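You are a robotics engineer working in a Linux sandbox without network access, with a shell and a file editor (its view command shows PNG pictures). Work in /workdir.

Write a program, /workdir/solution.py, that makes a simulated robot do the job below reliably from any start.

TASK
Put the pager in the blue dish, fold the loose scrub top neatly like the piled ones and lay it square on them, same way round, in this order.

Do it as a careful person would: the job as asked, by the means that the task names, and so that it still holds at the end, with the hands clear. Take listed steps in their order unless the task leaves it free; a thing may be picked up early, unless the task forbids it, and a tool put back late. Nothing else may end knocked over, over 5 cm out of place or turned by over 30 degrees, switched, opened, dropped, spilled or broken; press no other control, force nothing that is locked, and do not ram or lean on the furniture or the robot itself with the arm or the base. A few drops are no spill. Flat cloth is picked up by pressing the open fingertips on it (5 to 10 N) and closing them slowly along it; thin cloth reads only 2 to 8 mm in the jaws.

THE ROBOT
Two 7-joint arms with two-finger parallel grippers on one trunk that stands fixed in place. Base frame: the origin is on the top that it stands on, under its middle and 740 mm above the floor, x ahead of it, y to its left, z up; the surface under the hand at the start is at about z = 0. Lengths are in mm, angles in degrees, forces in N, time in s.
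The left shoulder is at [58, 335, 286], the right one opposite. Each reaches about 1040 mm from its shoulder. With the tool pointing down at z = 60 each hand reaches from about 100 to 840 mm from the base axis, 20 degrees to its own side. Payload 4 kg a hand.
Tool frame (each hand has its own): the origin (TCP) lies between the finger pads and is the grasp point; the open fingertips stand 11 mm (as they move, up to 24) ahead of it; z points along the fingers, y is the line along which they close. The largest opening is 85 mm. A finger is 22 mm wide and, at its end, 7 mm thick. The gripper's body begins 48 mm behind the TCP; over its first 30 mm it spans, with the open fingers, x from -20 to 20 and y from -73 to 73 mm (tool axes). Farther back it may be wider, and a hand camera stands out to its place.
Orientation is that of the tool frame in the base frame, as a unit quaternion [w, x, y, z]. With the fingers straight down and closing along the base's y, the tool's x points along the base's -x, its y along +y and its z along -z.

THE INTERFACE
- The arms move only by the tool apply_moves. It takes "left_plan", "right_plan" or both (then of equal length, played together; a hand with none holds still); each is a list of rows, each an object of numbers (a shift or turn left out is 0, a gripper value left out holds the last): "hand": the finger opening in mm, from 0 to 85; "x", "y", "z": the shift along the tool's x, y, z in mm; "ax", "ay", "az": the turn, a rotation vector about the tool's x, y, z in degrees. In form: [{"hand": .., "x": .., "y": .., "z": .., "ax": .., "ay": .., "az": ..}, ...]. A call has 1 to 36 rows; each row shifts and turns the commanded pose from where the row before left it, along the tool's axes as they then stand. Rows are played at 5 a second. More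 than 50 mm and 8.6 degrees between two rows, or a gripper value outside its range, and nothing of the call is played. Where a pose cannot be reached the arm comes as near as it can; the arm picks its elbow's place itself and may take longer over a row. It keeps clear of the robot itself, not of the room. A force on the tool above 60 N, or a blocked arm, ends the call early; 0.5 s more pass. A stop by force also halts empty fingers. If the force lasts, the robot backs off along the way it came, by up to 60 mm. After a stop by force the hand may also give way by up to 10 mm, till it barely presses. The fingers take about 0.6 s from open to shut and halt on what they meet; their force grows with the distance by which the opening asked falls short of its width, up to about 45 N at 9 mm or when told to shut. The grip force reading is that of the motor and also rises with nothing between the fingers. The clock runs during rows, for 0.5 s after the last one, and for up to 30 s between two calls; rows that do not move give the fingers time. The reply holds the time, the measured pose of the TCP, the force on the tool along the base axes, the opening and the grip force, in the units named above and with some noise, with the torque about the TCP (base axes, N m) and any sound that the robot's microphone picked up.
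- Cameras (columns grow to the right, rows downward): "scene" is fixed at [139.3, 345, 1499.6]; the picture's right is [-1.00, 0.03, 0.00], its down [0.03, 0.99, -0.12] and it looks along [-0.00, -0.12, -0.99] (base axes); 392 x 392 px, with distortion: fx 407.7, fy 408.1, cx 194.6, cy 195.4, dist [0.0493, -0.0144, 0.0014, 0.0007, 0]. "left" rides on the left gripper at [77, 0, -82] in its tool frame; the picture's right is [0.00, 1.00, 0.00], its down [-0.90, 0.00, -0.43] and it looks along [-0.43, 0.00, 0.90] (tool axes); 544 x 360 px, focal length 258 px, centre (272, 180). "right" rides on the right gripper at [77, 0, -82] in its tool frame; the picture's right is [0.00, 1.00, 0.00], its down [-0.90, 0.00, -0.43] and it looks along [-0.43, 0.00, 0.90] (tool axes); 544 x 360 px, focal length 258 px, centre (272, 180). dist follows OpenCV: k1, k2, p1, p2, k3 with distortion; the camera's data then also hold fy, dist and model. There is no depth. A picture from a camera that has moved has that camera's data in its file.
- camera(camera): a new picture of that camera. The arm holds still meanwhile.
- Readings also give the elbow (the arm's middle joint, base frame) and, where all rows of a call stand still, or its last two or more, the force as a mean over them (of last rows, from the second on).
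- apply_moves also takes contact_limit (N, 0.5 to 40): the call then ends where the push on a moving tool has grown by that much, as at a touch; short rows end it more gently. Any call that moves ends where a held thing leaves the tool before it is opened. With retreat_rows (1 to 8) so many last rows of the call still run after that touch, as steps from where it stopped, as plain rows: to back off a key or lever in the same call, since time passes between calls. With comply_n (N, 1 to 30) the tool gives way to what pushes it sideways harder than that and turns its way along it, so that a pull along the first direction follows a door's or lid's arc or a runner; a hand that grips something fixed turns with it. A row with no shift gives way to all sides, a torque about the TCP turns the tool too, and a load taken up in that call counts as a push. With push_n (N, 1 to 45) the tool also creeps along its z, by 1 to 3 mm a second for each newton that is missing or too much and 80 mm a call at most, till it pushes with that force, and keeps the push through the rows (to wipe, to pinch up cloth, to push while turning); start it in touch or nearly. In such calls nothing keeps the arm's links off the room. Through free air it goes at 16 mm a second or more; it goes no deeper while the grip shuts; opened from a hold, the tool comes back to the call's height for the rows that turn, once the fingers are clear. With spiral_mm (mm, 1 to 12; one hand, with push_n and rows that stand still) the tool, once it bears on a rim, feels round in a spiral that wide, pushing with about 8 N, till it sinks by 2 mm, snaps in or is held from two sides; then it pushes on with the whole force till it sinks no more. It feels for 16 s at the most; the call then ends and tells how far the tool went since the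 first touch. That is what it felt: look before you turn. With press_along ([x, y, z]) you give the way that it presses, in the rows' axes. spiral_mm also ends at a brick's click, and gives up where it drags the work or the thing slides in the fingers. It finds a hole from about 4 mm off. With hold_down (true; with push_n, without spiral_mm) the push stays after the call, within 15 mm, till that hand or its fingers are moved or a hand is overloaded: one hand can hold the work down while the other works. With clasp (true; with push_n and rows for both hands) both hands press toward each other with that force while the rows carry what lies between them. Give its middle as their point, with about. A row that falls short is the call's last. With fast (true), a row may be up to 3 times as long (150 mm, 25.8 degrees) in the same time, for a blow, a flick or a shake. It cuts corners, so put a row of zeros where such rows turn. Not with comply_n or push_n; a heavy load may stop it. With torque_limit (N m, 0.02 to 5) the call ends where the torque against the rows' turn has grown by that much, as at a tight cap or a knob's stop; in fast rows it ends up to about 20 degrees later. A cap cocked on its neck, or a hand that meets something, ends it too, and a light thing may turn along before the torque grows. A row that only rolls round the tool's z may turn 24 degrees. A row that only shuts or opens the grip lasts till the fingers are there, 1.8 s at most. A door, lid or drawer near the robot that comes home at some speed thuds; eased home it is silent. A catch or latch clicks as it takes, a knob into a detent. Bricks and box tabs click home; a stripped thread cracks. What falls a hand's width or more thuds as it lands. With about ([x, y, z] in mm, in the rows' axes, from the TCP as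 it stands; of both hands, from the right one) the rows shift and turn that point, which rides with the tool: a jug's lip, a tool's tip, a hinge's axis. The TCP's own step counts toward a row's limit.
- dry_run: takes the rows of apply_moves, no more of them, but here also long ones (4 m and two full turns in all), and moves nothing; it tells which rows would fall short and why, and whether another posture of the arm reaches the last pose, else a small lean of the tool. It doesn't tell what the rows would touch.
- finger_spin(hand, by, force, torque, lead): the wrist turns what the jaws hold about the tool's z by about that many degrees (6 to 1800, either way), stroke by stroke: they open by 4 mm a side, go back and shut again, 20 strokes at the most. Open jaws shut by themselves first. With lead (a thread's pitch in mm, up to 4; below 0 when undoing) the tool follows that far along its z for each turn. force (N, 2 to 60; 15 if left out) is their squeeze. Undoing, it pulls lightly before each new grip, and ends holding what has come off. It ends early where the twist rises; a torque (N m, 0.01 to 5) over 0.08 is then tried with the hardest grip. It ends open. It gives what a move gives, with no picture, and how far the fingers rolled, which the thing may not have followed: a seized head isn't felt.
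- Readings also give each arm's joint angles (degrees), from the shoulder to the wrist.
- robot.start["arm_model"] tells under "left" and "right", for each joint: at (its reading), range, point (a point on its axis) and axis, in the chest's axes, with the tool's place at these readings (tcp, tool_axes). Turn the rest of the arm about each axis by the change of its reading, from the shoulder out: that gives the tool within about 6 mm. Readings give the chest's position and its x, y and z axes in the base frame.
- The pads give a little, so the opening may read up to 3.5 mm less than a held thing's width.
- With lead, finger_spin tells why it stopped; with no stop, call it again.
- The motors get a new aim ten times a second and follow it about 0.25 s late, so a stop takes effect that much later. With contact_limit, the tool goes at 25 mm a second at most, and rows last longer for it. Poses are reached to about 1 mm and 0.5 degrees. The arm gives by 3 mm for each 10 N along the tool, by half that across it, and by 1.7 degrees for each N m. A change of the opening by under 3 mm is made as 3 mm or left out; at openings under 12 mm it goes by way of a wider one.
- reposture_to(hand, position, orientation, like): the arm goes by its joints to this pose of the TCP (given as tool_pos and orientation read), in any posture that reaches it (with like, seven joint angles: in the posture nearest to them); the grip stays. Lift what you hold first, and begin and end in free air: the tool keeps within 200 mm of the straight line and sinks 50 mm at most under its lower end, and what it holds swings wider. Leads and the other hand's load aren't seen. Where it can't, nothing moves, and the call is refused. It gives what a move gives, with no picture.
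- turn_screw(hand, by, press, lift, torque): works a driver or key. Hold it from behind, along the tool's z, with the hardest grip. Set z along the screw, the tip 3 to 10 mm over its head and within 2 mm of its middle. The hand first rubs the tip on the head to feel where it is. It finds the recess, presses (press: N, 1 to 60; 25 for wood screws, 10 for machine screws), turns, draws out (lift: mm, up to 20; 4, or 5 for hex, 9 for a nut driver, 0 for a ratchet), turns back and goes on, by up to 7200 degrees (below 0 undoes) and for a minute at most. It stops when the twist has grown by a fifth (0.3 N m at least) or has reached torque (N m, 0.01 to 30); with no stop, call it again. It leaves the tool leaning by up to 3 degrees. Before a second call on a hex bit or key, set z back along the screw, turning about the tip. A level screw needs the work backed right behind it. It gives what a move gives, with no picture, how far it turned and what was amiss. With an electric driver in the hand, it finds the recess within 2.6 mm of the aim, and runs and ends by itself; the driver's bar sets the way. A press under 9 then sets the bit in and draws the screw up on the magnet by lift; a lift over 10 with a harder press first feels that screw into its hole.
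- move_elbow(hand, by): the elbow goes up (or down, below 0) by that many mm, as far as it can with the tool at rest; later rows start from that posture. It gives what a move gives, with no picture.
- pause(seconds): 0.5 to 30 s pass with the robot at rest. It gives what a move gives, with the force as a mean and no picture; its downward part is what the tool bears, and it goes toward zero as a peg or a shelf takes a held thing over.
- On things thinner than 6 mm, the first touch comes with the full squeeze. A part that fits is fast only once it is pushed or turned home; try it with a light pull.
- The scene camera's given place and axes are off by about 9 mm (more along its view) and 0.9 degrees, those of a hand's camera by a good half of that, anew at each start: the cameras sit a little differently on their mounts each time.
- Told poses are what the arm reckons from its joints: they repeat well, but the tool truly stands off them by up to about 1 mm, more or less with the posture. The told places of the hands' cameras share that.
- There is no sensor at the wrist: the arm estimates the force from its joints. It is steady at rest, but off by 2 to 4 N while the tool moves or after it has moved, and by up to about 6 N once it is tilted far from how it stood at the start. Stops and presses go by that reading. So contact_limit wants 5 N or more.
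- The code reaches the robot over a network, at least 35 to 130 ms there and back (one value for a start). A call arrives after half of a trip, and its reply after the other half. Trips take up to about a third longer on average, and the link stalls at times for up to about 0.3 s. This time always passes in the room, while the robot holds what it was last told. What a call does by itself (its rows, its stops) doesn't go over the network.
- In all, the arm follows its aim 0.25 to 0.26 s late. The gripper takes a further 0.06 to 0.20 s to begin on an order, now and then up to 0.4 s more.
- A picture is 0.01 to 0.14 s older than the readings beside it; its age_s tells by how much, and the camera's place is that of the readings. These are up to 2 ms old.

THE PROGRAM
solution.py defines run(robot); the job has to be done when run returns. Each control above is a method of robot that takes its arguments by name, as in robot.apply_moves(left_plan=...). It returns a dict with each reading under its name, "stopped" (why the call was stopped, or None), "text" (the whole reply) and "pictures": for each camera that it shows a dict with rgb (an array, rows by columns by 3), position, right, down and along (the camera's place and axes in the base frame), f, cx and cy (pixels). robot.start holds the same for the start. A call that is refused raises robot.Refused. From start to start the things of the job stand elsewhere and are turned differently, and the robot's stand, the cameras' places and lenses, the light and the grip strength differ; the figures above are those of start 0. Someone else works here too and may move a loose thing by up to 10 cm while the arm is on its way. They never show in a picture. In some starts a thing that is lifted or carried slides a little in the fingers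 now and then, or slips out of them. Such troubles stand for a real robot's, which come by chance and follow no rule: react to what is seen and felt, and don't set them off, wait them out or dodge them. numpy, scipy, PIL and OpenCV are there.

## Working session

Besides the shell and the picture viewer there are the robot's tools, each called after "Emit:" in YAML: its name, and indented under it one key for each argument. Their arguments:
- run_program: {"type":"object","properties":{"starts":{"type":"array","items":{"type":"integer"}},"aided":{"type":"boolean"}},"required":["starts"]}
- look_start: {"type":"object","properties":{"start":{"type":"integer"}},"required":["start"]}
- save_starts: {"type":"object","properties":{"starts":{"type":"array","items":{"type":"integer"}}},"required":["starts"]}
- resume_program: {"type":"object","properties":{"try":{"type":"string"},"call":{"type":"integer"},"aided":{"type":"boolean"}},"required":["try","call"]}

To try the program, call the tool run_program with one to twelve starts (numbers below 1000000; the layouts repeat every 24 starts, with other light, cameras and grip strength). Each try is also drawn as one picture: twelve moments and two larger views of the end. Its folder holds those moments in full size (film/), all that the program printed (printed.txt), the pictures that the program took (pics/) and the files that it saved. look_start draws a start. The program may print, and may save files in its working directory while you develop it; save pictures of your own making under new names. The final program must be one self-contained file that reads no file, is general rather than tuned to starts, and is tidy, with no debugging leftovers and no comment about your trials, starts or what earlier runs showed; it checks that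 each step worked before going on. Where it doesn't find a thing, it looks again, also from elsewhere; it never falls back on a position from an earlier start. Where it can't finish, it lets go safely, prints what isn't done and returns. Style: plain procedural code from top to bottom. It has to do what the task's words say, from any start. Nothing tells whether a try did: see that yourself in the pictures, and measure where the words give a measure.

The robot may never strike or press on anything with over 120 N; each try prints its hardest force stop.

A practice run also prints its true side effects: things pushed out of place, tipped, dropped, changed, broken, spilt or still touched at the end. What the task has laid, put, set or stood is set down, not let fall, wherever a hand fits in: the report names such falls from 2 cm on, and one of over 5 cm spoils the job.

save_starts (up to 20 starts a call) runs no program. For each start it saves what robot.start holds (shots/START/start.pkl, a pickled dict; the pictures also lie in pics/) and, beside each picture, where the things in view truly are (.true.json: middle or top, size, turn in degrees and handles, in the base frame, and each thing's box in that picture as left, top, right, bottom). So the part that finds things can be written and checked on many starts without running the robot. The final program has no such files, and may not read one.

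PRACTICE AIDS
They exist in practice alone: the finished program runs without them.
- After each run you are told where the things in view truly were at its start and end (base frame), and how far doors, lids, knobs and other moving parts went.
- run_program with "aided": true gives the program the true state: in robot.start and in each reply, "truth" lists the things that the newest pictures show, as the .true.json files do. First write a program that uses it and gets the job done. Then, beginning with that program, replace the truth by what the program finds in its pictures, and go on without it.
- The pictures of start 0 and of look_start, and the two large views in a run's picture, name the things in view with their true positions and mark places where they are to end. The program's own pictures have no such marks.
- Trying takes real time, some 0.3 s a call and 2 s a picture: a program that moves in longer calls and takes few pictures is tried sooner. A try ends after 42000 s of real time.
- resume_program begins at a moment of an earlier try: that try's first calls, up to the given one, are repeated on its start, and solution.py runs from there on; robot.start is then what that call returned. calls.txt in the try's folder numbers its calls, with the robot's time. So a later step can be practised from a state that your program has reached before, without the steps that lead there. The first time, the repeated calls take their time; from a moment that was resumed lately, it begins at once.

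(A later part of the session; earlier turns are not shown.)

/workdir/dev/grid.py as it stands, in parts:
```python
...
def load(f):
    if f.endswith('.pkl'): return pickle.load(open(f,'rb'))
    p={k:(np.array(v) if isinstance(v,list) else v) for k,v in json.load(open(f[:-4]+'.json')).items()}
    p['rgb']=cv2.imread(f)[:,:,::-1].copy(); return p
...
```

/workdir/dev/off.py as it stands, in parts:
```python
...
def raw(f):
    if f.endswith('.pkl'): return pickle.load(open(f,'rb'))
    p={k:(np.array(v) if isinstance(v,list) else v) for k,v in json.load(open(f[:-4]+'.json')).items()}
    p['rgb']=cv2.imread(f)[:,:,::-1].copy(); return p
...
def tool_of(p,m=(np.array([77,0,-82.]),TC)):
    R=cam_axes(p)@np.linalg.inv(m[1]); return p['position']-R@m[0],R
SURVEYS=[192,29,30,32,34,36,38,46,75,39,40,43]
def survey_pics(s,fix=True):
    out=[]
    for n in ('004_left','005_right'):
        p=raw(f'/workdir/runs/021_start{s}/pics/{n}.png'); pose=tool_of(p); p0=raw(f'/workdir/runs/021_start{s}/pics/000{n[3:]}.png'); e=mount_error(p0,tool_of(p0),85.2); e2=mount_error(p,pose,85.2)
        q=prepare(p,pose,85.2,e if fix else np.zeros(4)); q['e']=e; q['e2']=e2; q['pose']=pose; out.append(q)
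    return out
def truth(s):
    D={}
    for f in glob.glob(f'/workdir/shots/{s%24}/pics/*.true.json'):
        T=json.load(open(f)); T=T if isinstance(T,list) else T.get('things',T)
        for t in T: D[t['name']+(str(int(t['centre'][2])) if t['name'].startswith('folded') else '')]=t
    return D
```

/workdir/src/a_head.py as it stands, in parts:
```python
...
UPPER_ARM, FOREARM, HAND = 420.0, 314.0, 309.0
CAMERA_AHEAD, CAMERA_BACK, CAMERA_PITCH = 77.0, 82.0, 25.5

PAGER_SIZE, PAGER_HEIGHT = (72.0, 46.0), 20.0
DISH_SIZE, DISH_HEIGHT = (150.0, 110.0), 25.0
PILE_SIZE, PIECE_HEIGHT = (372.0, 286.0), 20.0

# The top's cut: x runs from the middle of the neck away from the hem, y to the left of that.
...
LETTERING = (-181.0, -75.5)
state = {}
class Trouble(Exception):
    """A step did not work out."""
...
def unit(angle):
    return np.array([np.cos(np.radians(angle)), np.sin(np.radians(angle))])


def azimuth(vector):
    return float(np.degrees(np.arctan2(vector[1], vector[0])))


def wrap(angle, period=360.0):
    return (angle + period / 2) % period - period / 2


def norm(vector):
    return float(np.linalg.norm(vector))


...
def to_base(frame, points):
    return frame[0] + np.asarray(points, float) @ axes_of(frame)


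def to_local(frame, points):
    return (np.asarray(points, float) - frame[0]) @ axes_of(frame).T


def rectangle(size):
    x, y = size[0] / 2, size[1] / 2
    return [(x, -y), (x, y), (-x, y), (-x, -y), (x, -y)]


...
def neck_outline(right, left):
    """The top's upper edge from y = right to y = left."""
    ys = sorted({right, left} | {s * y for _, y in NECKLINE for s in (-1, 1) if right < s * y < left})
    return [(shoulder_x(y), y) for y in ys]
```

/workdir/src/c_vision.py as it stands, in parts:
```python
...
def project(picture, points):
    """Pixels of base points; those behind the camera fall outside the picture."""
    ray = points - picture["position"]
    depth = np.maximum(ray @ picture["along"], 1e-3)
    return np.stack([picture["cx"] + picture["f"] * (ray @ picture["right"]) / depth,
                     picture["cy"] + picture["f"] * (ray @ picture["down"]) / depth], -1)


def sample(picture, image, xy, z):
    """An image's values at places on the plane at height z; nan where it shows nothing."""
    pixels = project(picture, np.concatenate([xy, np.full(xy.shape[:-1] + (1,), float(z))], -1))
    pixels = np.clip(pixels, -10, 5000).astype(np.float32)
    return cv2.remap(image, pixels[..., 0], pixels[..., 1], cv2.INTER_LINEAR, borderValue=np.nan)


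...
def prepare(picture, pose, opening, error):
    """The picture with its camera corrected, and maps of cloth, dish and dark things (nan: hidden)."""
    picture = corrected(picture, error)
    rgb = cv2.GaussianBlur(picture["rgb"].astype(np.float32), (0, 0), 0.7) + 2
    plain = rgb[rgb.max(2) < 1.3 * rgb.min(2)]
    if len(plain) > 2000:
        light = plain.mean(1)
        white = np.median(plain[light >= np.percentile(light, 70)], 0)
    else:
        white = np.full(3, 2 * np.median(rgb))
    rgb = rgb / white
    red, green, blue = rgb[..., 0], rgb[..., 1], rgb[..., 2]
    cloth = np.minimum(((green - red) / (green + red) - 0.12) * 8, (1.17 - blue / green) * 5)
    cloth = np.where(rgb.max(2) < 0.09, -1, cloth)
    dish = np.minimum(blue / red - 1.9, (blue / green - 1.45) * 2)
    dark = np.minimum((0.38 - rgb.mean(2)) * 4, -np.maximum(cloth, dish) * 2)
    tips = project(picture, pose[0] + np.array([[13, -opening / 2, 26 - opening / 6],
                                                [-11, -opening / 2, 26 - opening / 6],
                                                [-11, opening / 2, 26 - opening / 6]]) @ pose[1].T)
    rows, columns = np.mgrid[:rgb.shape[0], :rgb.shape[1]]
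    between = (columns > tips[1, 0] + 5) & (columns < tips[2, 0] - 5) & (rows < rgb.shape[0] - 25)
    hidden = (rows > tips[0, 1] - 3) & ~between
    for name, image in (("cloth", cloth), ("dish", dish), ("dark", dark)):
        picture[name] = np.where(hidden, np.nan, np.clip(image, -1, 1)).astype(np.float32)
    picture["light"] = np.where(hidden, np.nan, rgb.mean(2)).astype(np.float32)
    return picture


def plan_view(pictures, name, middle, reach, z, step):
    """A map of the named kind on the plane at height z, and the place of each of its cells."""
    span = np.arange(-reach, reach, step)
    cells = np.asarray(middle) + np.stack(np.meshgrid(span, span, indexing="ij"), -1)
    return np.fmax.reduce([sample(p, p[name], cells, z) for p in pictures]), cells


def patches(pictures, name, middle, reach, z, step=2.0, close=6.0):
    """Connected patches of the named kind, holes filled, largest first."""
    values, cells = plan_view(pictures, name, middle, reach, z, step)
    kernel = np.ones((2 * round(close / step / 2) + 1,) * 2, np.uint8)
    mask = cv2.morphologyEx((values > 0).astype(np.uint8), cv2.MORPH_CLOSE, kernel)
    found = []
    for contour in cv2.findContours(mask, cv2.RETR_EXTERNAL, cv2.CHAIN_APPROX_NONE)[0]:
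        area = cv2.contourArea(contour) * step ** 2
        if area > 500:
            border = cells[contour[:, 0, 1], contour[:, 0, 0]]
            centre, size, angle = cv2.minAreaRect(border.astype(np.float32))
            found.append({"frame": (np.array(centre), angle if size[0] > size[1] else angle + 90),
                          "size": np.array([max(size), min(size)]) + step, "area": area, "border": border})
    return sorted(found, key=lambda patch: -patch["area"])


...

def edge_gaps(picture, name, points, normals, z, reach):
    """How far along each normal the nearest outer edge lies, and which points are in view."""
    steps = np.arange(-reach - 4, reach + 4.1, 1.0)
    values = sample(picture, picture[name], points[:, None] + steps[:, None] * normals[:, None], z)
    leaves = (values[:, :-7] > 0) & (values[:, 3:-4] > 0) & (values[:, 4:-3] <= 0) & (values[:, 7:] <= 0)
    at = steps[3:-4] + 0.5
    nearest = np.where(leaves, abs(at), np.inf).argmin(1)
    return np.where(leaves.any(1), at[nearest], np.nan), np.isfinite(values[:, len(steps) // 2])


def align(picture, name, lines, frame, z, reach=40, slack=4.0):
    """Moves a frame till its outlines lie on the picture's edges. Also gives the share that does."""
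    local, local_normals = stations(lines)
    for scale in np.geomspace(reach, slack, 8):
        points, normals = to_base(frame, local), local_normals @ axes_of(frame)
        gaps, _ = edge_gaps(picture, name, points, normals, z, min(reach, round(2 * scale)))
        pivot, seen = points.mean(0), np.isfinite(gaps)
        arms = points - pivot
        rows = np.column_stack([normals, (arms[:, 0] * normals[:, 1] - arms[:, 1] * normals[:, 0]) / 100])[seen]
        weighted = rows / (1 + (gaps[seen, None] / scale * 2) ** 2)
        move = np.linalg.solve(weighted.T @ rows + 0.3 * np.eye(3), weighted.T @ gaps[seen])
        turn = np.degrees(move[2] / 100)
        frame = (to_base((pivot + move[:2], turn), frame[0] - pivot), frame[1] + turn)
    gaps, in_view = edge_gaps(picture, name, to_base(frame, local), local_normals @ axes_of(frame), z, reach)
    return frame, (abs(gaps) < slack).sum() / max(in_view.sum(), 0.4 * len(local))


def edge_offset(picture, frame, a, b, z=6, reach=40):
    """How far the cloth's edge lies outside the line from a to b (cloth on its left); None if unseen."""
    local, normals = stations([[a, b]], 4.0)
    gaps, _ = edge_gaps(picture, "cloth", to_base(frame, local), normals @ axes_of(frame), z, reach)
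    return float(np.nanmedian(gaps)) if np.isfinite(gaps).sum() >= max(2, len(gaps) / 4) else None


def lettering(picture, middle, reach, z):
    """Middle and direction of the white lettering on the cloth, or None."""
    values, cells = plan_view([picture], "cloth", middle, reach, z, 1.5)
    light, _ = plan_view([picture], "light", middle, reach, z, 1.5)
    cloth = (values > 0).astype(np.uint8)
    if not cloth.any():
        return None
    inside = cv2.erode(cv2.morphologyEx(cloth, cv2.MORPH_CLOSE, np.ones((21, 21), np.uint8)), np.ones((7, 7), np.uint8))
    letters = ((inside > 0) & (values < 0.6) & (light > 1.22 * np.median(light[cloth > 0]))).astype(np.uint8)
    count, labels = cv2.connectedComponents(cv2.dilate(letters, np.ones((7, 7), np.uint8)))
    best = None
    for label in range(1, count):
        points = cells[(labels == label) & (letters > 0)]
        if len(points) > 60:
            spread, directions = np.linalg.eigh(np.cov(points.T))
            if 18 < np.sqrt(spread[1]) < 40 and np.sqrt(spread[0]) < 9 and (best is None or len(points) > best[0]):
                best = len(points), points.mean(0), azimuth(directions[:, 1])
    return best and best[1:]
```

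```bash
cd /workdir; cat > src/b_motion.py <<'E'

# ---------------------------------------------------------------- arms
# An aim is (x, y, z, heading, lean x, lean y): the fingers point down with the camera on the
# side of the heading, and are then leaned by so many degrees toward x and y.

def reading(hand, name):
    return state["reply"][f"{hand}_{name}"]


def pose_of(hand):
    w, x, y, z = reading(hand, "orientation")
    return np.array(reading(hand, "tool_pos"), float), Rotation.from_quat([x, y, z, w]).as_matrix()


def orientation(heading, lean):
    c, s = unit(heading)
    down = np.array([[c, s, 0], [s, -c, 0], [0, 0, -1]])
    return Rotation.from_rotvec([lean[1], -lean[0], 0], degrees=True).as_matrix() @ down


def outward(hand, position):
    return azimuth(position[:2] - SHOULDER[hand][:2])


def aim_now(hand):
    """The hand's present aim, its heading counted the way the wrist is wound."""
    position, axes = pose_of(hand)
    lean = np.degrees(np.arccos(np.clip(-axes[2, 2], -1, 1))) * unit(azimuth(axes[:, 2]))
    heading = -azimuth(orientation(0, lean).T @ axes[:, 0])
    wound = outward(hand, position) + reading(hand, "joint angles")[6] * (-1 if hand == "left" else 1)
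    return np.array([*position, wound + wrap(heading - wound), *lean])


def strain(hand, position, leans):
    """For each lean, how far the arm is outside its easy range at this place."""
    tilt = np.radians(np.linalg.norm(leans, axis=1))
    fingers = np.column_stack([np.radians(leans) * np.sinc(tilt / np.pi)[:, None], -np.cos(tilt)])
    wrist = position - HAND * fingers - SHOULDER[hand]
    span, radius = np.linalg.norm(wrist, axis=1), np.linalg.norm(wrist[:, :2], axis=1)
    bend = np.arccos(np.clip((FOREARM ** 2 + span ** 2 - UPPER_ARM ** 2) / (2 * FOREARM * span), -1, 1))
    slope = np.arctan2(wrist[:, 2], radius) - bend
    forearm = np.column_stack([np.cos(slope)[:, None] * wrist[:, :2] / radius[:, None], np.sin(slope)])
    kink = np.degrees(np.arccos(np.clip((forearm * fingers).sum(1), -1, 1)))
    excess = [3 * (span - 705), 3 * (275 - span), 10 * (kink - 106), 150 - radius]
    return (np.maximum(excess, 0) ** 2).sum(0)


def aim(hand, xy, z, heading, lean=(0, 0), level=False):
    """An aim with the asked lean, or the nearest one in easy reach; level keeps the fingertips level."""
    span = np.arange(-70, 71, 2.0)
    changes = span[:, None] * unit(heading) if level else np.stack(np.meshgrid(span, span), -1).reshape(-1, 2)
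    position = xyz(xy, z)
    lean = lean + changes[np.argmin(strain(hand, position, lean + changes) + (changes ** 2).sum(1))]
    out = outward(hand, position)
    return np.array([*position, out + wrap(heading - out), *lean])


def shifted(start, xy=(0, 0), z=0):
    return start + [xy[0], xy[1], z, 0, 0, 0]


def play(paths, openings=(), **options):
    """Plays one row for each aim of each hand's path; the first rows set these openings."""
    for first in range(0, max(map(len, paths.values())), 36):
        plans = {}
        for hand, path in paths.items():
            position, axes = pose_of(hand)
            rows = plans[f"{hand}_plan"] = []
            for k, target in enumerate(path[first:first + 36], first):
                shift = axes.T @ (target[:3] - position)
                turn = Rotation.from_matrix(axes.T @ orientation(target[3], target[4:])).as_rotvec(degrees=True)
                shift, turn = shift * 49.5 / max(49.5, norm(shift)), turn * 8.5 / max(8.5, norm(turn))
                position, axes = position + axes @ shift, axes @ Rotation.from_rotvec(turn, degrees=True).as_matrix()
                rows.append(dict(zip(("x", "y", "z", "ax", "ay", "az"), np.round([*shift, *turn], 3).tolist())))
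                if k < len(openings):
                    rows[-1]["hand"] = float(openings[k])
        state["reply"] = state["robot"].apply_moves(**plans, **options)
        if state["reply"]["stopped"]:
            if "contact_limit" not in options:
                raise Trouble(state["reply"]["stopped"])
            return


def move(ways, step=45, opening=None, **options):
    """Moves the hands together through their lists of aims, by at most step mm a row."""
    paths = {hand: [aim_now(hand)] for hand in ways}
    for targets in zip(*ways.values()):
        changes = [target - paths[hand][-1] for hand, target in zip(ways, targets)]
        count = int(np.ceil(max(max(norm(change[:3]) / step, norm(change[3:]) / 7.5, 1) for change in changes)))
        for hand, change in zip(ways, changes):
            start = paths[hand][-1]
            paths[hand] += [start + change * k / count for k in range(1, count + 1)]
    play({hand: path[1:] for hand, path in paths.items()}, [] if opening is None else [opening], **options)


def set_opening(hands, opening):
    play({hand: [aim_now(hand)] for hand in hands}, [opening])


def rise(hands, by=80):
    move({hand: [shifted(aim_now(hand), z=by)] for hand in hands})


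def tip_height(target, opening=0):
    """How high the TCP is when the fingertips touch the table."""
    axes = orientation(target[3], target[4:])
    return -axes[2, 2] * np.interp(opening, [0, 40, 60, 85], [23, 22, 19, 11]) + 11 * abs(axes[2, 0])


def holds(hand):
    return reading(hand, "width") > 1.0


def pinch(spots, opening=36, height=1.5, inward=None, tilt=0, creep=0):
    """Pinches up cloth at {hand: (xy, heading)}.

    At an edge, inward points onto the cloth: tilt lowers the outer finger, and the hand
    creeps inward as it shuts.
    """
    way = np.zeros(2) if inward is None else unit(inward)
    todo = list(spots)
    for attempt in range(3):
        downs = {}
        for hand in todo:
            target = aim(hand, spots[hand][0], 22, spots[hand][1], tilt * way, level=True)
            back = -20 * orientation(target[3], target[4:])[:2, 2]
            downs[hand] = shifted(target, back, height + tip_height(target) - 22)
        move({hand: [shifted(down, z=z) for z in (70, 40, 10, 4, 0)] for hand, down in downs.items()}, opening=opening)
        shares = np.append(np.linspace(0, 1, max(7, round(opening / 7))), 1)
        play({hand: [shifted(aim_now(hand), share * creep * way) for share in shares] for hand in todo},
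             opening * (1 - shares), push_n=7.5 + attempt)
        todo = [hand for hand in todo if not holds(hand)]
        if not todo:
            return
        rise(todo, 40)
        opening = min(85, opening + 8)
    raise Trouble("the fingers could not pinch up the cloth")


def carry(ways, step=35):
    """Carries pinched cloth through {hand: [(xy, z, heading), ...]}."""
    move({hand: [aim(hand, *point) for point in way] for hand, way in ways.items()}, step)
    if any(reading(hand, "width") < 0.3 for hand in ways):
        raise Trouble("the cloth slipped out of the fingers")


def release(direction, combs, opening=36, sink=3):
    """Opens {hand: distance} and strokes the cloth's end flat along a direction, then rises."""
    set_opening(combs, opening)
    ways = {}
    for hand, distance in combs.items():
        now = aim_now(hand)
        ways[hand] = [aim(hand, now[:2] + d * unit(direction), now[2] + z, now[3], now[4:])
                      for d, z in ((0, -sink), (distance, -sink), (distance + 5, 15))]
    move(ways, 15)
    rise(combs, 70)
E
python3 - <<'E'
import re
s=open('/workdir/src/c_vision.py').read()
old=s[s.index('    between = (columns'):s.index('    for name, image in (("cloth"')]
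new='''    aside = abs(columns - tips[1:, 0].mean()) - (tips[2, 0] - tips[1, 0]) / 2
    below = rows - tips[0, 1] + 4
    hidden = (below > 0) & (aside > -6) & ((aside < 50 + 1.4 * below) | (below > 80)) | (below > 115)
'''
s=s.replace(old,new)
open('/workdir/src/c_vision.py','w').write(s)
E
cat > /tmp/a.py <<'E'
exec(open('/workdir/dev/off.py').read())
ims=[]
for f,w in (('runs/021_start29/pics/005_right.png',85.2),('runs/019_start0/pics/'+sorted(os.listdir('runs/019_start0/pics'))[5],3),('runs/016_start0/pics/022_right.png',85.2),('runs/021_start75/pics/005_right.png',85.2)):
    p=raw(f); q=prepare(p,tool_of(p),w,np.zeros(4))
    im=np.stack([np.nan_to_num(q[k],nan=0)*120+128 for k in ('dish','cloth','dark')],-1).astype('u1')
    im[np.isnan(q['cloth'])]=p['rgb'][np.isnan(q['cloth'])][:,::-1]//2+[60,0,60]
    ims.append(im)
cv2.imwrite('dev/t.png',np.vstack([np.hstack(ims[:2]),np.hstack(ims[2:])]))
E
python3 /tmp/a.py
```

```text
(no output)
```

View /workdir/dev/t.png

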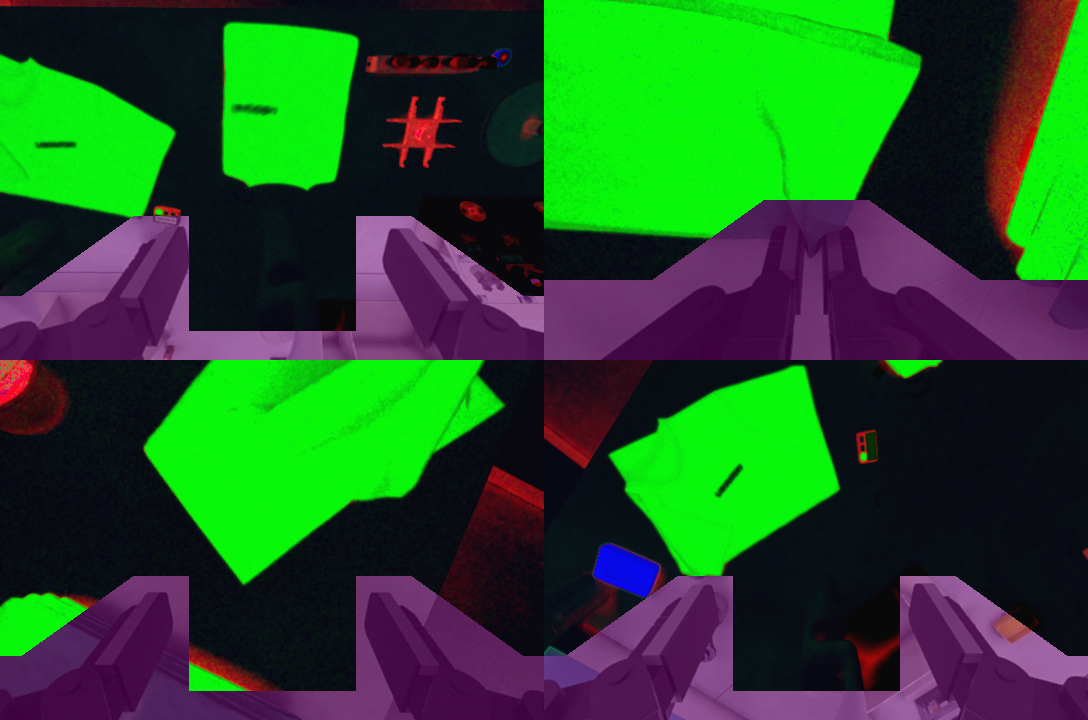

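```bash
cd /workdir; cat > /tmp/a.py <<'E'
exec(open('/workdir/dev/off.py').read())
ims=[]
for s in SURVEYS:
    T=truth(s); c=np.array(T['pager']['centre'][:2]) if 'pager' in T else None
    row=[]
    for p in survey_pics(s):
        span=np.arange(-70,70,1.); cells=c+np.stack(np.meshgrid(span,span,indexing='ij'),-1)
        px=project(p,np.concatenate([cells,np.full((140,140,1),12.)],-1)).astype('f4')
        im=cv2.remap(p['rgb'],px[...,0],px[...,1],cv2.INTER_CUBIC)[:,:,::-1]
        d=sample(p,p['dark'],cells,12)
        row+=[im,np.dstack([(d>0)*255,(d>0)*255,np.isnan(d)*100+(d>0)*155]).astype('u1')]
    ims.append(np.hstack(row))
cv2.imwrite('dev/t.png',np.vstack([np.hstack(ims[i:i+2]) for i in range(0,12,2)]))
E
python3 /tmp/a.py
```

```text
(no output)
```

View /workdir/dev/t.png

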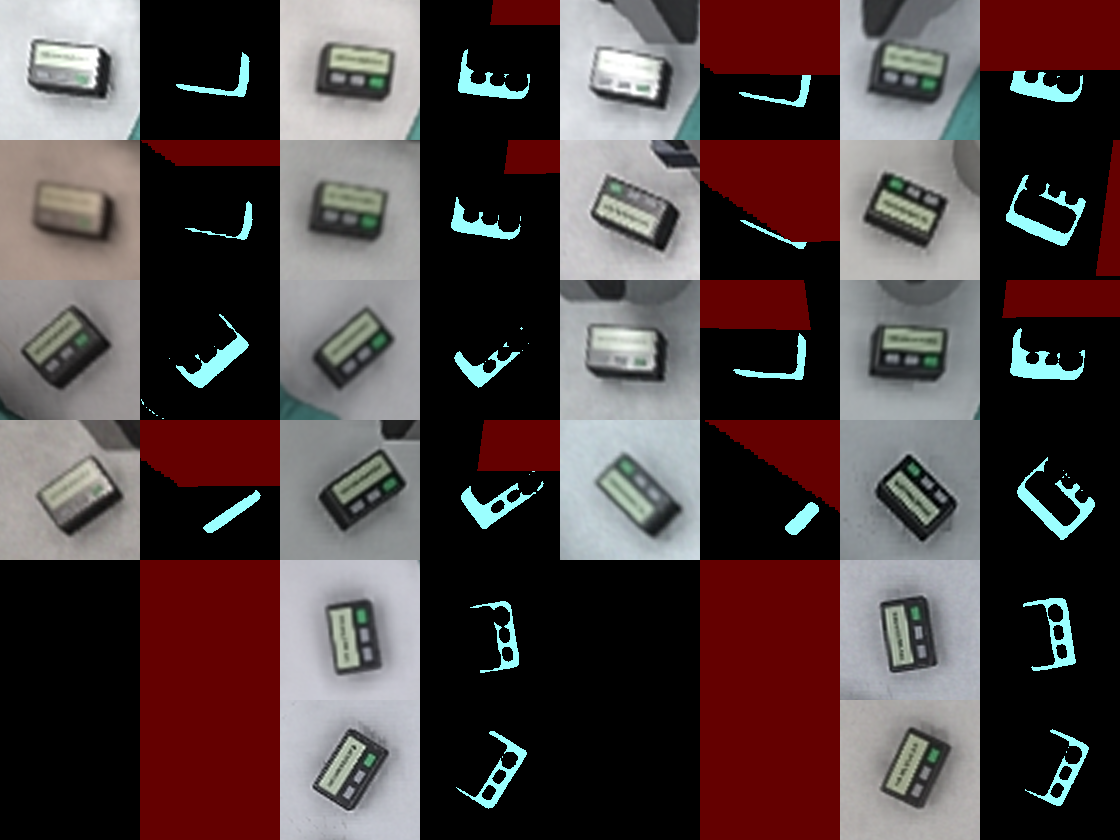

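```bash
cd /workdir; cat > /tmp/a.py <<'E'
exec(open('/workdir/dev/off.py').read())
ims=[]
for s in range(24):
    T=truth(s)
    if 'pager' not in T: continue
    st=pickle.load(open(f'shots/{s}/start.pkl','rb')); p=st['pictures']['right']
    fr=(np.array(T['pager']['centre'][:2]),T['pager']['yaw'])
    span=np.arange(-55,55,.5); cells=to_base(fr,np.stack(np.meshgrid(span,span,indexing='ij'),-1))
    px=project(p,np.concatenate([cells,np.full((220,220,1),20.)],-1)).astype('f4')
    im=cv2.remap(p['rgb'],px[...,0],px[...,1],cv2.INTER_CUBIC)[:,:,::-1]
    if im.min()>0 and len(ims)<5: ims.append(np.clip(im*(200/np.percentile(im,80)),0,255).astype('u1'))
row=np.hstack(ims)
ims=[]
for s in (29,30,43):
    T=truth(s); t=[v for k,v in T.items() if k=='folded teal scrub top49']
    p=survey_pics(s)[1]
    fr=(np.array(t[0]['centre'][:2]),t[0]['yaw']+90) if t else (np.array([370,-310.]),180)
    span=np.arange(-220,220,1.2); cells=to_base(fr,np.stack(np.meshgrid(span,span,indexing='ij'),-1))
    px=project(p,np.concatenate([cells,np.full(cells.shape[:2]+(1,),52.)],-1)).astype('f4')
    im=cv2.remap(p['rgb'],px[...,0],px[...,1],cv2.INTER_CUBIC)[:,:,::-1].copy()
    cv2.rectangle(im,(int(77/1.2),int(34/1.2)),(int(363/1.2),int(406/1.2)),(0,0,255),1); ims.append(im)
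r2=np.hstack(ims); W=min(row.shape[1],r2.shape[1])
cv2.imwrite('dev/t.png',np.vstack([row[:,:W],r2[:,:W]]))
E
python3 /tmp/a.py
```

```text
(no output)
```

View /workdir/dev/t.png

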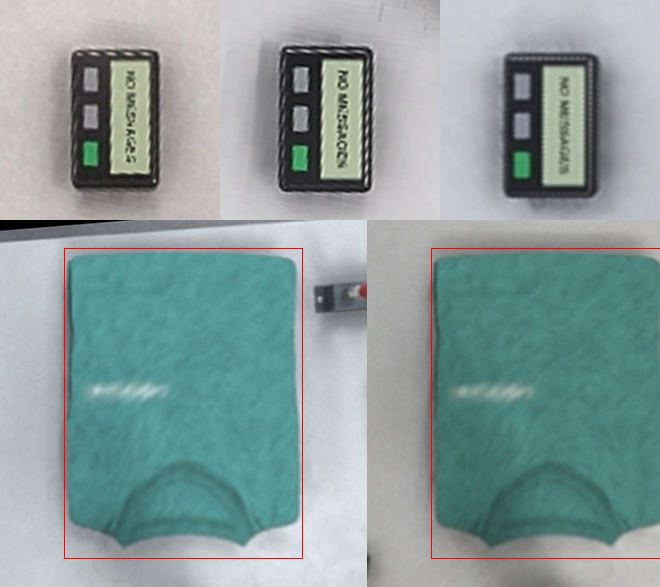

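```bash
cd /workdir; python3 - <<'E'
s=open('/workdir/src/c_vision.py').read()
s=s.replace('''def sample(picture, image, xy, z):
    """An image's values at places on the plane at height z; nan where it shows nothing."""
    pixels = project(picture, np.concatenate([xy, np.full(xy.shape[:-1] + (1,), float(z))], -1))
    pixels = np.clip(pixels, -10, 5000).astype(np.float32)
    return cv2.remap(image, pixels[..., 0], pixels[..., 1], cv2.INTER_LINEAR, borderValue=np.nan)
''','''def sample(pictures, name, xy, z):
    """The named map's values at places on the plane at height z; nan where no picture shows them."""
    points, values = np.concatenate([xy, np.full(xy.shape[:-1] + (1,), float(z))], -1), []
    for picture in pictures:
        pixels = np.clip(project(picture, points), -10, 5000).astype(np.float32)
        values.append(cv2.remap(picture[name], pixels[..., 0], pixels[..., 1], cv2.INTER_LINEAR, borderValue=np.nan))
    return np.fmax.reduce(values)
''')
s=s.replace("return np.fmax.reduce([sample(p, p[name], cells, z) for p in pictures]), cells","return sample(pictures, name, cells, z), cells")
s=s.replace("def edge_gaps(picture, name","def edge_gaps(pictures, name").replace("sample(picture, picture[name], points[:, None]","sample(pictures, name, points[:, None]")
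s=s.replace("def align(picture, name","def align(pictures, name").replace("edge_gaps(picture, ","edge_gaps(pictures, ").replace("def edge_offset(picture,","def edge_offset(pictures,")
s=s.replace("(aside < 50 + 1.4 * below)","(aside < 38 + 1.3 * below)").replace("below = rows - tips[0, 1] + 4","below = rows - tips[0, 1] + 1")
s=s.replace('''    dark = np.minimum((0.38 - rgb.mean(2)) * 4, -np.maximum(cloth, dish) * 2)
''','''    light = rgb.mean(2)
''')
s=s.replace('''    for name, image in (("cloth", cloth), ("dish", dish), ("dark", dark)):
        picture[name] = np.where(hidden, np.nan, np.clip(image, -1, 1)).astype(np.float32)
    picture["light"] = np.where(hidden, np.nan, rgb.mean(2)).astype(np.float32)
''','''    maps = {"cloth": np.clip(cloth, -1, 1), "dish": np.clip(dish, -1, 1), "light": light}
    for name, image in maps.items():
        picture[name] = np.where(hidden, np.nan, image).astype(np.float32)
''')
s=s.replace("maps of cloth, dish and dark things (nan: hidden)","maps of cloth, dish and lightness (nan: hidden)")
s=s.replace('''            found.append({"frame": (np.array(centre), angle if size[0] > size[1] else angle + 90),
                          "size": np.array([max(size), min(size)]) + step, "area": area, "border": border})
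''','''            found.append({"frame": (np.array(centre), angle if size[0] > size[1] else angle + 90),
                          "size": np.array([max(size), min(size)]) + step, "area": area, "border": border,
                          "whole": unseen[contour[:, 0, 1], contour[:, 0, 0]].mean() < 0.12})
''').replace('''    found = []
    for contour''','''    unseen, found = cv2.dilate(np.isnan(values).astype(np.uint8), np.ones((5, 5), np.uint8)), []
    for contour''')
s=s.replace("def lettering(picture, middle","def lettering(pictures, middle").replace('plan_view([picture], "cloth", middle, reach, z, 1.5)','plan_view(pictures, "cloth", middle, reach, z, 1.5)').replace('plan_view([picture], "light", middle, reach, z, 1.5)','plan_view(pictures, "light", middle, reach, z, 1.5)')
s+='''

# ---------------------------------------------------------------- finding the things

def find_table_edge(pictures):
    """The table's far edge as a frame whose x points off the table, or None."""
    points, slopes = [], []
    for picture in pictures:
        light, cells = plan_view([picture], "light", (450, 0), 800, 0, 4.0)
        things = np.fmax(*[sample([picture], name, cells, 0) for name in ("cloth", "dish")]) > 0
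        slope = np.stack(np.gradient(np.log(light + 0.1)), -1)
        keep = (np.linalg.norm(slope, axis=2) > 0.02) & (cv2.dilate(things.astype(np.uint8), np.ones((9, 9))) == 0)
        points.append(cells[keep])
        slopes.append(np.clip(slope[keep], -0.2, 0.2))
    points, slopes = np.concatenate(points), np.concatenate(slopes)
    best, bell = (0, 0, 0), np.exp(-(np.arange(-6, 7) / 3) ** 2)
    for angles in (np.arange(-80, 80.1, 1.0), np.arange(-1, 1.01, 0.2)):
        for angle in best[1] + angles:
            drops = np.histogram(points @ unit(angle), np.arange(199, 1000, 2), weights=-slopes @ unit(angle))[0]
            drops = np.convolve(drops, bell, "same")
            best = max(best, (drops.max(), angle, 200 + 2 * drops.argmax()))
    return (best[2] * unit(best[1]), best[1]) if best[0] > 12 else None


def find_pager(pictures, middle, reach, z=PAGER_HEIGHT):
    """The pager's frame, by matching a drawing of its face, or None."""
    best, angles = (0, np.asarray(middle), 0), np.arange(0, 360, 12.0)
    for step in (2.0, 1.0):
        span = np.arange(-48, 48.1, step)
        grid = np.stack(np.meshgrid(span, span, indexing="ij"), -1)
        light, cells = plan_view(pictures, "light", best[1], reach + 48, z, step)
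        coloured = np.fmax(*[sample(pictures, name, cells, z) for name in ("cloth", "dish")]) > 0
        light = np.where(coloured | np.isnan(light), 0.75, np.minimum(light, 1)).astype(np.float32)
        contrast = np.sqrt(np.maximum(cv2.blur(light ** 2, grid.shape[:2]) - cv2.blur(light, grid.shape[:2]) ** 2, 0))
        half, best = len(span) // 2, (0, *best[1:])
        for angle in best[2] + angles:
            x, y = np.moveaxis(to_local((0, angle), grid), -1, 0)
            face = np.where((abs(x) < PAGER_SIZE[0] / 2) & (abs(y) < PAGER_SIZE[1] / 2), 0.15, 0.8)
            face[(abs(x) < 30) & (abs(y - 7) < 10)] = 0.75
            face[(abs(x) < 26) & (abs(wrap(x, 19)) < 6) & (abs(y + 13) < 4)] = 0.6
            face = cv2.GaussianBlur(face.astype(np.float32), (0, 0), 1.5 / step)
            score = cv2.matchTemplate(light, face, cv2.TM_CCOEFF_NORMED) * (contrast[half:-half, half:-half] > 0.1)
            row, column = np.unravel_index(score.argmax(), score.shape)
            if score[row, column] > best[0]:
                best = score[row, column], cells[row + half, column + half], angle
        reach, angles = 8, np.arange(-12, 12.1, 1.5)
    state['score']=best[0]
    return best[1:] if best[0] > 0.65 else None


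def find_dish(pictures, middle, reach):
    """The blue dish's frame, or None."""
    for picture in pictures:
        for patch in patches([picture], "dish", middle, reach, DISH_HEIGHT / 2):
            if patch["whole"] and np.all(abs(patch["size"] - 8 - DISH_SIZE) < 22):
                return patch["frame"]
    return None


def find_pile(pictures, middle, reach, z):
    """The frame of the pile's top piece, x toward its collar, or None."""
    for picture in pictures:
        for patch in patches([picture], "cloth", middle, reach, z, 4.0):
            if patch["whole"] and np.all(abs(patch["size"] - PILE_SIZE) < 50):
                centre, angle = patch["frame"]
                fits = [align([picture], "cloth", [PILE_OUTLINE], (centre, angle + turn), z, 24) for turn in (0, 180)]
                frame, share = max(fits, key=lambda fit: fit[1])
                state['score']=[f[1] for f in fits]
                if share > 0.45:
                    return frame
    return None


def find_loose_top(pictures, middle, reach):
    """The loose top's frame, from its lettering and the shoulder on that side, or None."""
    for picture in pictures:
        for patch in patches([picture], "cloth", middle, reach, 6, 4.0):
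            found = patch["size"][0] > 450 and lettering([picture], patch["frame"][0], 220, 8)
            for turn in (-90, 90) if found else ():
                guess = (to_base((found[0], found[1] + turn), np.negative(LETTERING)), found[1] + turn)
                frame, share = align([picture], "cloth", [neck_outline(-340, -60)], guess, 4, 30)
                if share > 0.7:
                    return frame
    return None
'''
open('/workdir/src/c_vision.py','w').write(s)
s=open('/workdir/src/a_head.py').read()
s=s.replace('''PILE_SIZE, PIECE_HEIGHT = (372.0, 286.0), 20.0
''','''PILE_SIZE = (368.0, 282.0)
PILE_OUTLINE = [(-181, -140), (148, -140), (157, -90), (176, -76), (162, -35), (162, 35),
                (176, 76), (157, 90), (148, 140), (-181, 140), (-181, -140)]
''').replace("CAMERA_AHEAD, CAMERA_BACK, CAMERA_PITCH = 77.0, 82.0, 25.5\n","")
open('/workdir/src/a_head.py','w').write(s)
E
cat > dev/t_find.py <<'E'
exec(open('/workdir/dev/off.py').read())
import time
def d(f,c,a,per=360): return 'None' if f is None else f'{(f[0]-c[:2]).round()} {wrap(f[1]-a,per):.1f}'
for s in SURVEYS:
    T=truth(s); P=survey_pics(s); t0=time.time(); e=find_table_edge(P); t1=time.time()
    line=f'{s} edge {norm(e[0]):.0f} {e[1]:.1f}'
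    for p in P: f=find_pager([p],(350,-100),600); line+=f" |pg {d(f,T['pager']['centre'],T['pager']['yaw'],180)} {state['score']:.2f}"
    t2=time.time(); t=T.get('blue dish') or T['dish']
    line+=' |dish '+d(find_dish(P,(400,0),800),t.get('centre') or t['top'],t['yaw']+90,180)
    t=T.get('folded teal scrub top49'); f=find_pile(P,(400,0),800,50)
    line+=' |pile '+(d(f,t['centre'],t['yaw']+90) if t else str(f and (f[0].round(),round(f[1]))))+(str(np.array(state['score'])) if f else '')
    t=T['teal scrub top']; n=np.array(t['neck'][:2]); a=azimuth(np.array(t['own_corners'][2][:2])-n)-azimuth((-126,-364))
    line+=' |top '+d(find_loose_top(P,(400,0),800),n,a)
    print(line,'%.1f %.1f %.1f'%(t1-t0,t2-t1,time.time()-t2))
E
python3 dev/t_find.py
```

```text
192 edge 600 0.2 |pg None 0.60 |pg [6. 2.] -3.5 0.72 |dish [-5.  2.] 0.2 |pile [1. 6.] 0.2[0.5 0.6] |top [ 3. -4.] -0.9 0.1 0.5 0.1
29 edge 604 -0.2 |pg None 0.60 |pg [12. -6.] -3.5 0.67 |dish [ 5. -1.] -0.2 |pile [2. 1.] 0.5[0.7 0.6] |top [11. -5.] -1.0 0.1 0.4 0.1
30 edge 600 0.4 |pg None 0.63 |pg [ 8. -6.] -1.5 0.72 |dish [-7.  3.] 0.6 |pile [1. 2.] 0.9[0.5 0.7] |top [2. 1.] -0.8 0.1 0.4 0.1
32 edge 600 0.2 |pg None 0.61 |pg [ 11. -10.] 3.0 0.76 |dish [-6.  6.] 0.2 |pile (array([ 397., -303.]), 181)[0.5 0.7] |top [5. 2.] -0.7 0.1 0.4 0.1
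34 edge 598 -0.2 |pg [5. 5.] 1.0 0.73 |pg [1. 1.] -0.5 0.72 |dish [-3. -3.] -0.3 |pile (array([ 377., -311.]), 174)[0.7 0.5] |top [ 3. -7.] -0.9 0.1 0.4 0.1
36 edge 602 0.2 |pg None 0.62 |pg [516. 232.] 5.5 0.65 |dish [-1. -3.] -0.1 |pile [2. 1.] 0.5[0.8 0.6] |top [ 7. -6.] -0.8 0.1 0.4 0.1
38 edge 602 -0.4 |pg None 0.62 |pg [3. 8.] 1.0 0.70 |dish [3. 9.] -0.2 |pile (array([ 335., -314.]), 182)[0.6 0.8] |top [8. 1.] -1.2 0.1 0.4 0.1
46 edge 604 0.2 |pg [13. 16.] 1.5 0.71 |pg [18. -2.] 3.0 0.72 |dish [-2.  8.] -0.6 |pile [5. 5.] 0.3[0.8 0.6] |top [6. 2.] -1.1 0.1 0.4 0.1
75 edge 460 44.8 |pg None 0.55 |pg [7. 4.] 0.0 0.85 |dish [2. 2.] 0.9 |pile None |top [10.  4.] -1.2 0.1 0.4 0.1
39 edge 454 44.4 |pg None 0.56 |pg [ 4. -1.] 0.0 0.85 |dish [-3.  1.] -0.1 |pile None |top [6. 3.] -1.0 0.1 0.4 0.1
40 edge 454 45.0 |pg None 0.54 |pg [-1.  1.] -1.0 0.86 |dish [ 1. -1.] 0.3 |pile None |top [8. 1.] -1.2 0.1 0.4 0.1
43 edge 458 44.4 |pg None 0.59 |pg [-3.  6.] -0.5 0.86 |dish [4. 1.] -0.3 |pile None |top [11.  2.] -1.0 0.1 0.4 0.1
```

```bash
cd /workdir; python3 - <<'E'
s=open('/workdir/src/c_vision.py').read()
s=s.replace('''    light = rgb.mean(2)
''','''    lime = np.where(green > red, np.clip((green - blue) / (green + blue) * 10 - 0.3, 0, 1), 0) * (cloth < 0)
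''').replace('''"dish": np.clip(dish, -1, 1), "light": light}''','''"dish": np.clip(dish, -1, 1), "light": rgb.mean(2), "lime": lime}''')
s=s.replace("and maps of cloth, dish and lightness (nan: hidden)","and maps of what it shows (nan where the fingers are)")
old=s[s.index('def find_pager'):s.index('def find_dish')]
new='''def find_pager(pictures, middle, reach, z=PAGER_HEIGHT):
    """The pager's frame, by matching a drawing of its face, or None."""
    best, angles = (0, np.asarray(middle), 0), np.arange(0, 360, 15.0)
    for step in (2.0, 1.0):
        span = np.arange(-46, 46.1, step)
        grid = np.stack(np.meshgrid(span, span, indexing="ij"), -1)
        light, cells = plan_view(pictures, "light", best[1], reach + 46, z, step)
        lime = np.nan_to_num(sample(pictures, "lime", cells, z))
        coloured = np.fmax(*[sample(pictures, name, cells, z) for name in ("cloth", "dish")]) > 0
        light = np.where(coloured | np.isnan(light), 0.7, np.minimum(light, 0.9)).astype(np.float32)
        half, best = len(span) // 2, (0, *best[1:])
        for angle in best[2] + angles:
            x, y = np.moveaxis(to_local((0, angle), grid), -1, 0)
            display = (abs(x) < 30) & (abs(y - 7) < 10)
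            keys = (abs(x) < 26) & (abs(wrap(x, 19)) < 6) & (abs(y + 13) < 4)
            body = (abs(x) < PAGER_SIZE[0] / 2) & (abs(y) < PAGER_SIZE[1] / 2) & ~display & ~keys
            score = 0
            for seen, drawn in ((light, ~body), (lime, display)):
                drawn = cv2.GaussianBlur(drawn.astype(np.float32), (0, 0), 2 / step)
                spread = np.sqrt(abs(cv2.blur(seen ** 2, x.shape) - cv2.blur(seen, x.shape) ** 2)) + 0.02
                match = cv2.filter2D(seen, -1, (drawn - drawn.mean()) / drawn.std() / drawn.size) / spread
                score = score + match[half:-half, half:-half] / 2
            row, column = np.unravel_index(score.argmax(), score.shape)
            if score[row, column] > best[0]:
                best = score[row, column], cells[row + half, column + half], angle
        reach, angles = 8, np.arange(-12, 12.1, 1.5)
    state['score']=best[0]
    return best[1:] if best[0] > 0.5 else None


'''
s=s.replace(old,new)
open('/workdir/src/c_vision.py','w').write(s)
E
cat > /tmp/a.py <<'E'
exec(open('/workdir/dev/off.py').read())
import time
def d(f,c,a,per=360): return 'None' if f is None else f'{(f[0]-c[:2]).round()} {wrap(f[1]-a,per):.1f}'
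for s in SURVEYS:
    T=truth(s); P=survey_pics(s); line=f'{s}'; t0=time.time()
    for p in P: f=find_pager([p],(350,-100),600); line+=f" |pg {d(f,T['pager']['centre'],T['pager']['yaw'],180)} {state['score']:.2f}"
    t1=time.time()
    f=find_pager([P[1]],(350,-750),400); line+=f" |other {state['score']:.2f}"
    f=find_pager([P[0]],(350,500),400); line+=f" {state['score']:.2f}"
    print(line,round(t1-t0,1))
line=''
for s in range(24):
    T=truth(s); st=pickle.load(open(f'shots/{s}/start.pkl','rb')); p=st['pictures']['right']; q=prepare(p,tool_of(p),85.2,np.zeros(4))
    if 'pager' in T and np.isfinite(sample([q],'light',np.array([[T['pager']['centre'][:2]]]),20)).all():
        f=find_pager([q],T['pager']['centre'][:2],120); line+=f"{s}: {d(f,T['pager']['centre'],T['pager']['yaw'],180)} {state['score']:.2f}; "
print(line)
E
python3 /tmp/a.py
```

```text
192 |pg None 0.39 |pg [3. 3.] -2.0 0.73 |other 0.26 0.28 1.8
29 |pg None 0.26 |pg [ 8. -4.] -0.5 0.61 |other 0.27 0.25 1.8
30 |pg None 0.45 |pg [ 3. -4.] -1.5 0.72 |other 0.27 0.28 1.9
32 |pg None 0.49 |pg [ 10. -10.] 0.0 0.74 |other 0.27 0.25 1.9
34 |pg [-1. -3.] -3.5 0.64 |pg [0. 1.] -0.5 0.76 |other 0.27 0.29 1.8
36 |pg None 0.27 |pg [ 3. -3.] -2.0 0.69 |other 0.27 0.29 1.8
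38 |pg None 0.39 |pg [ 2. 10.] -2.0 0.73 |other 0.27 0.25 1.8
46 |pg [ 9. 12.] -1.5 0.65 |pg [9. 5.] 0.0 0.74 |other 0.26 0.29 1.8
75 |pg None 0.24 |pg [7. 4.] -1.5 0.83 |other 0.83 0.22 1.8
39 |pg None 0.22 |pg [ 4. -1.] 0.0 0.81 |other 0.81 0.22 1.8
40 |pg None 0.22 |pg [-1.  1.] -1.0 0.82 |other 0.82 0.22 1.8
43 |pg None 0.24 |pg [-3.  6.] -0.5 0.82 |other 0.82 0.22 1.8
3: [-4. -3.] 0.0 0.83; 4: [0. 0.] -0.5 0.81; 9: [-4.  2.] 0.5 0.81; 15: [-5.  1.] 0.0 0.85; 16: [0. 4.] 0.5 0.82; 19: [-7.  3.] -0.5 0.84; 
```

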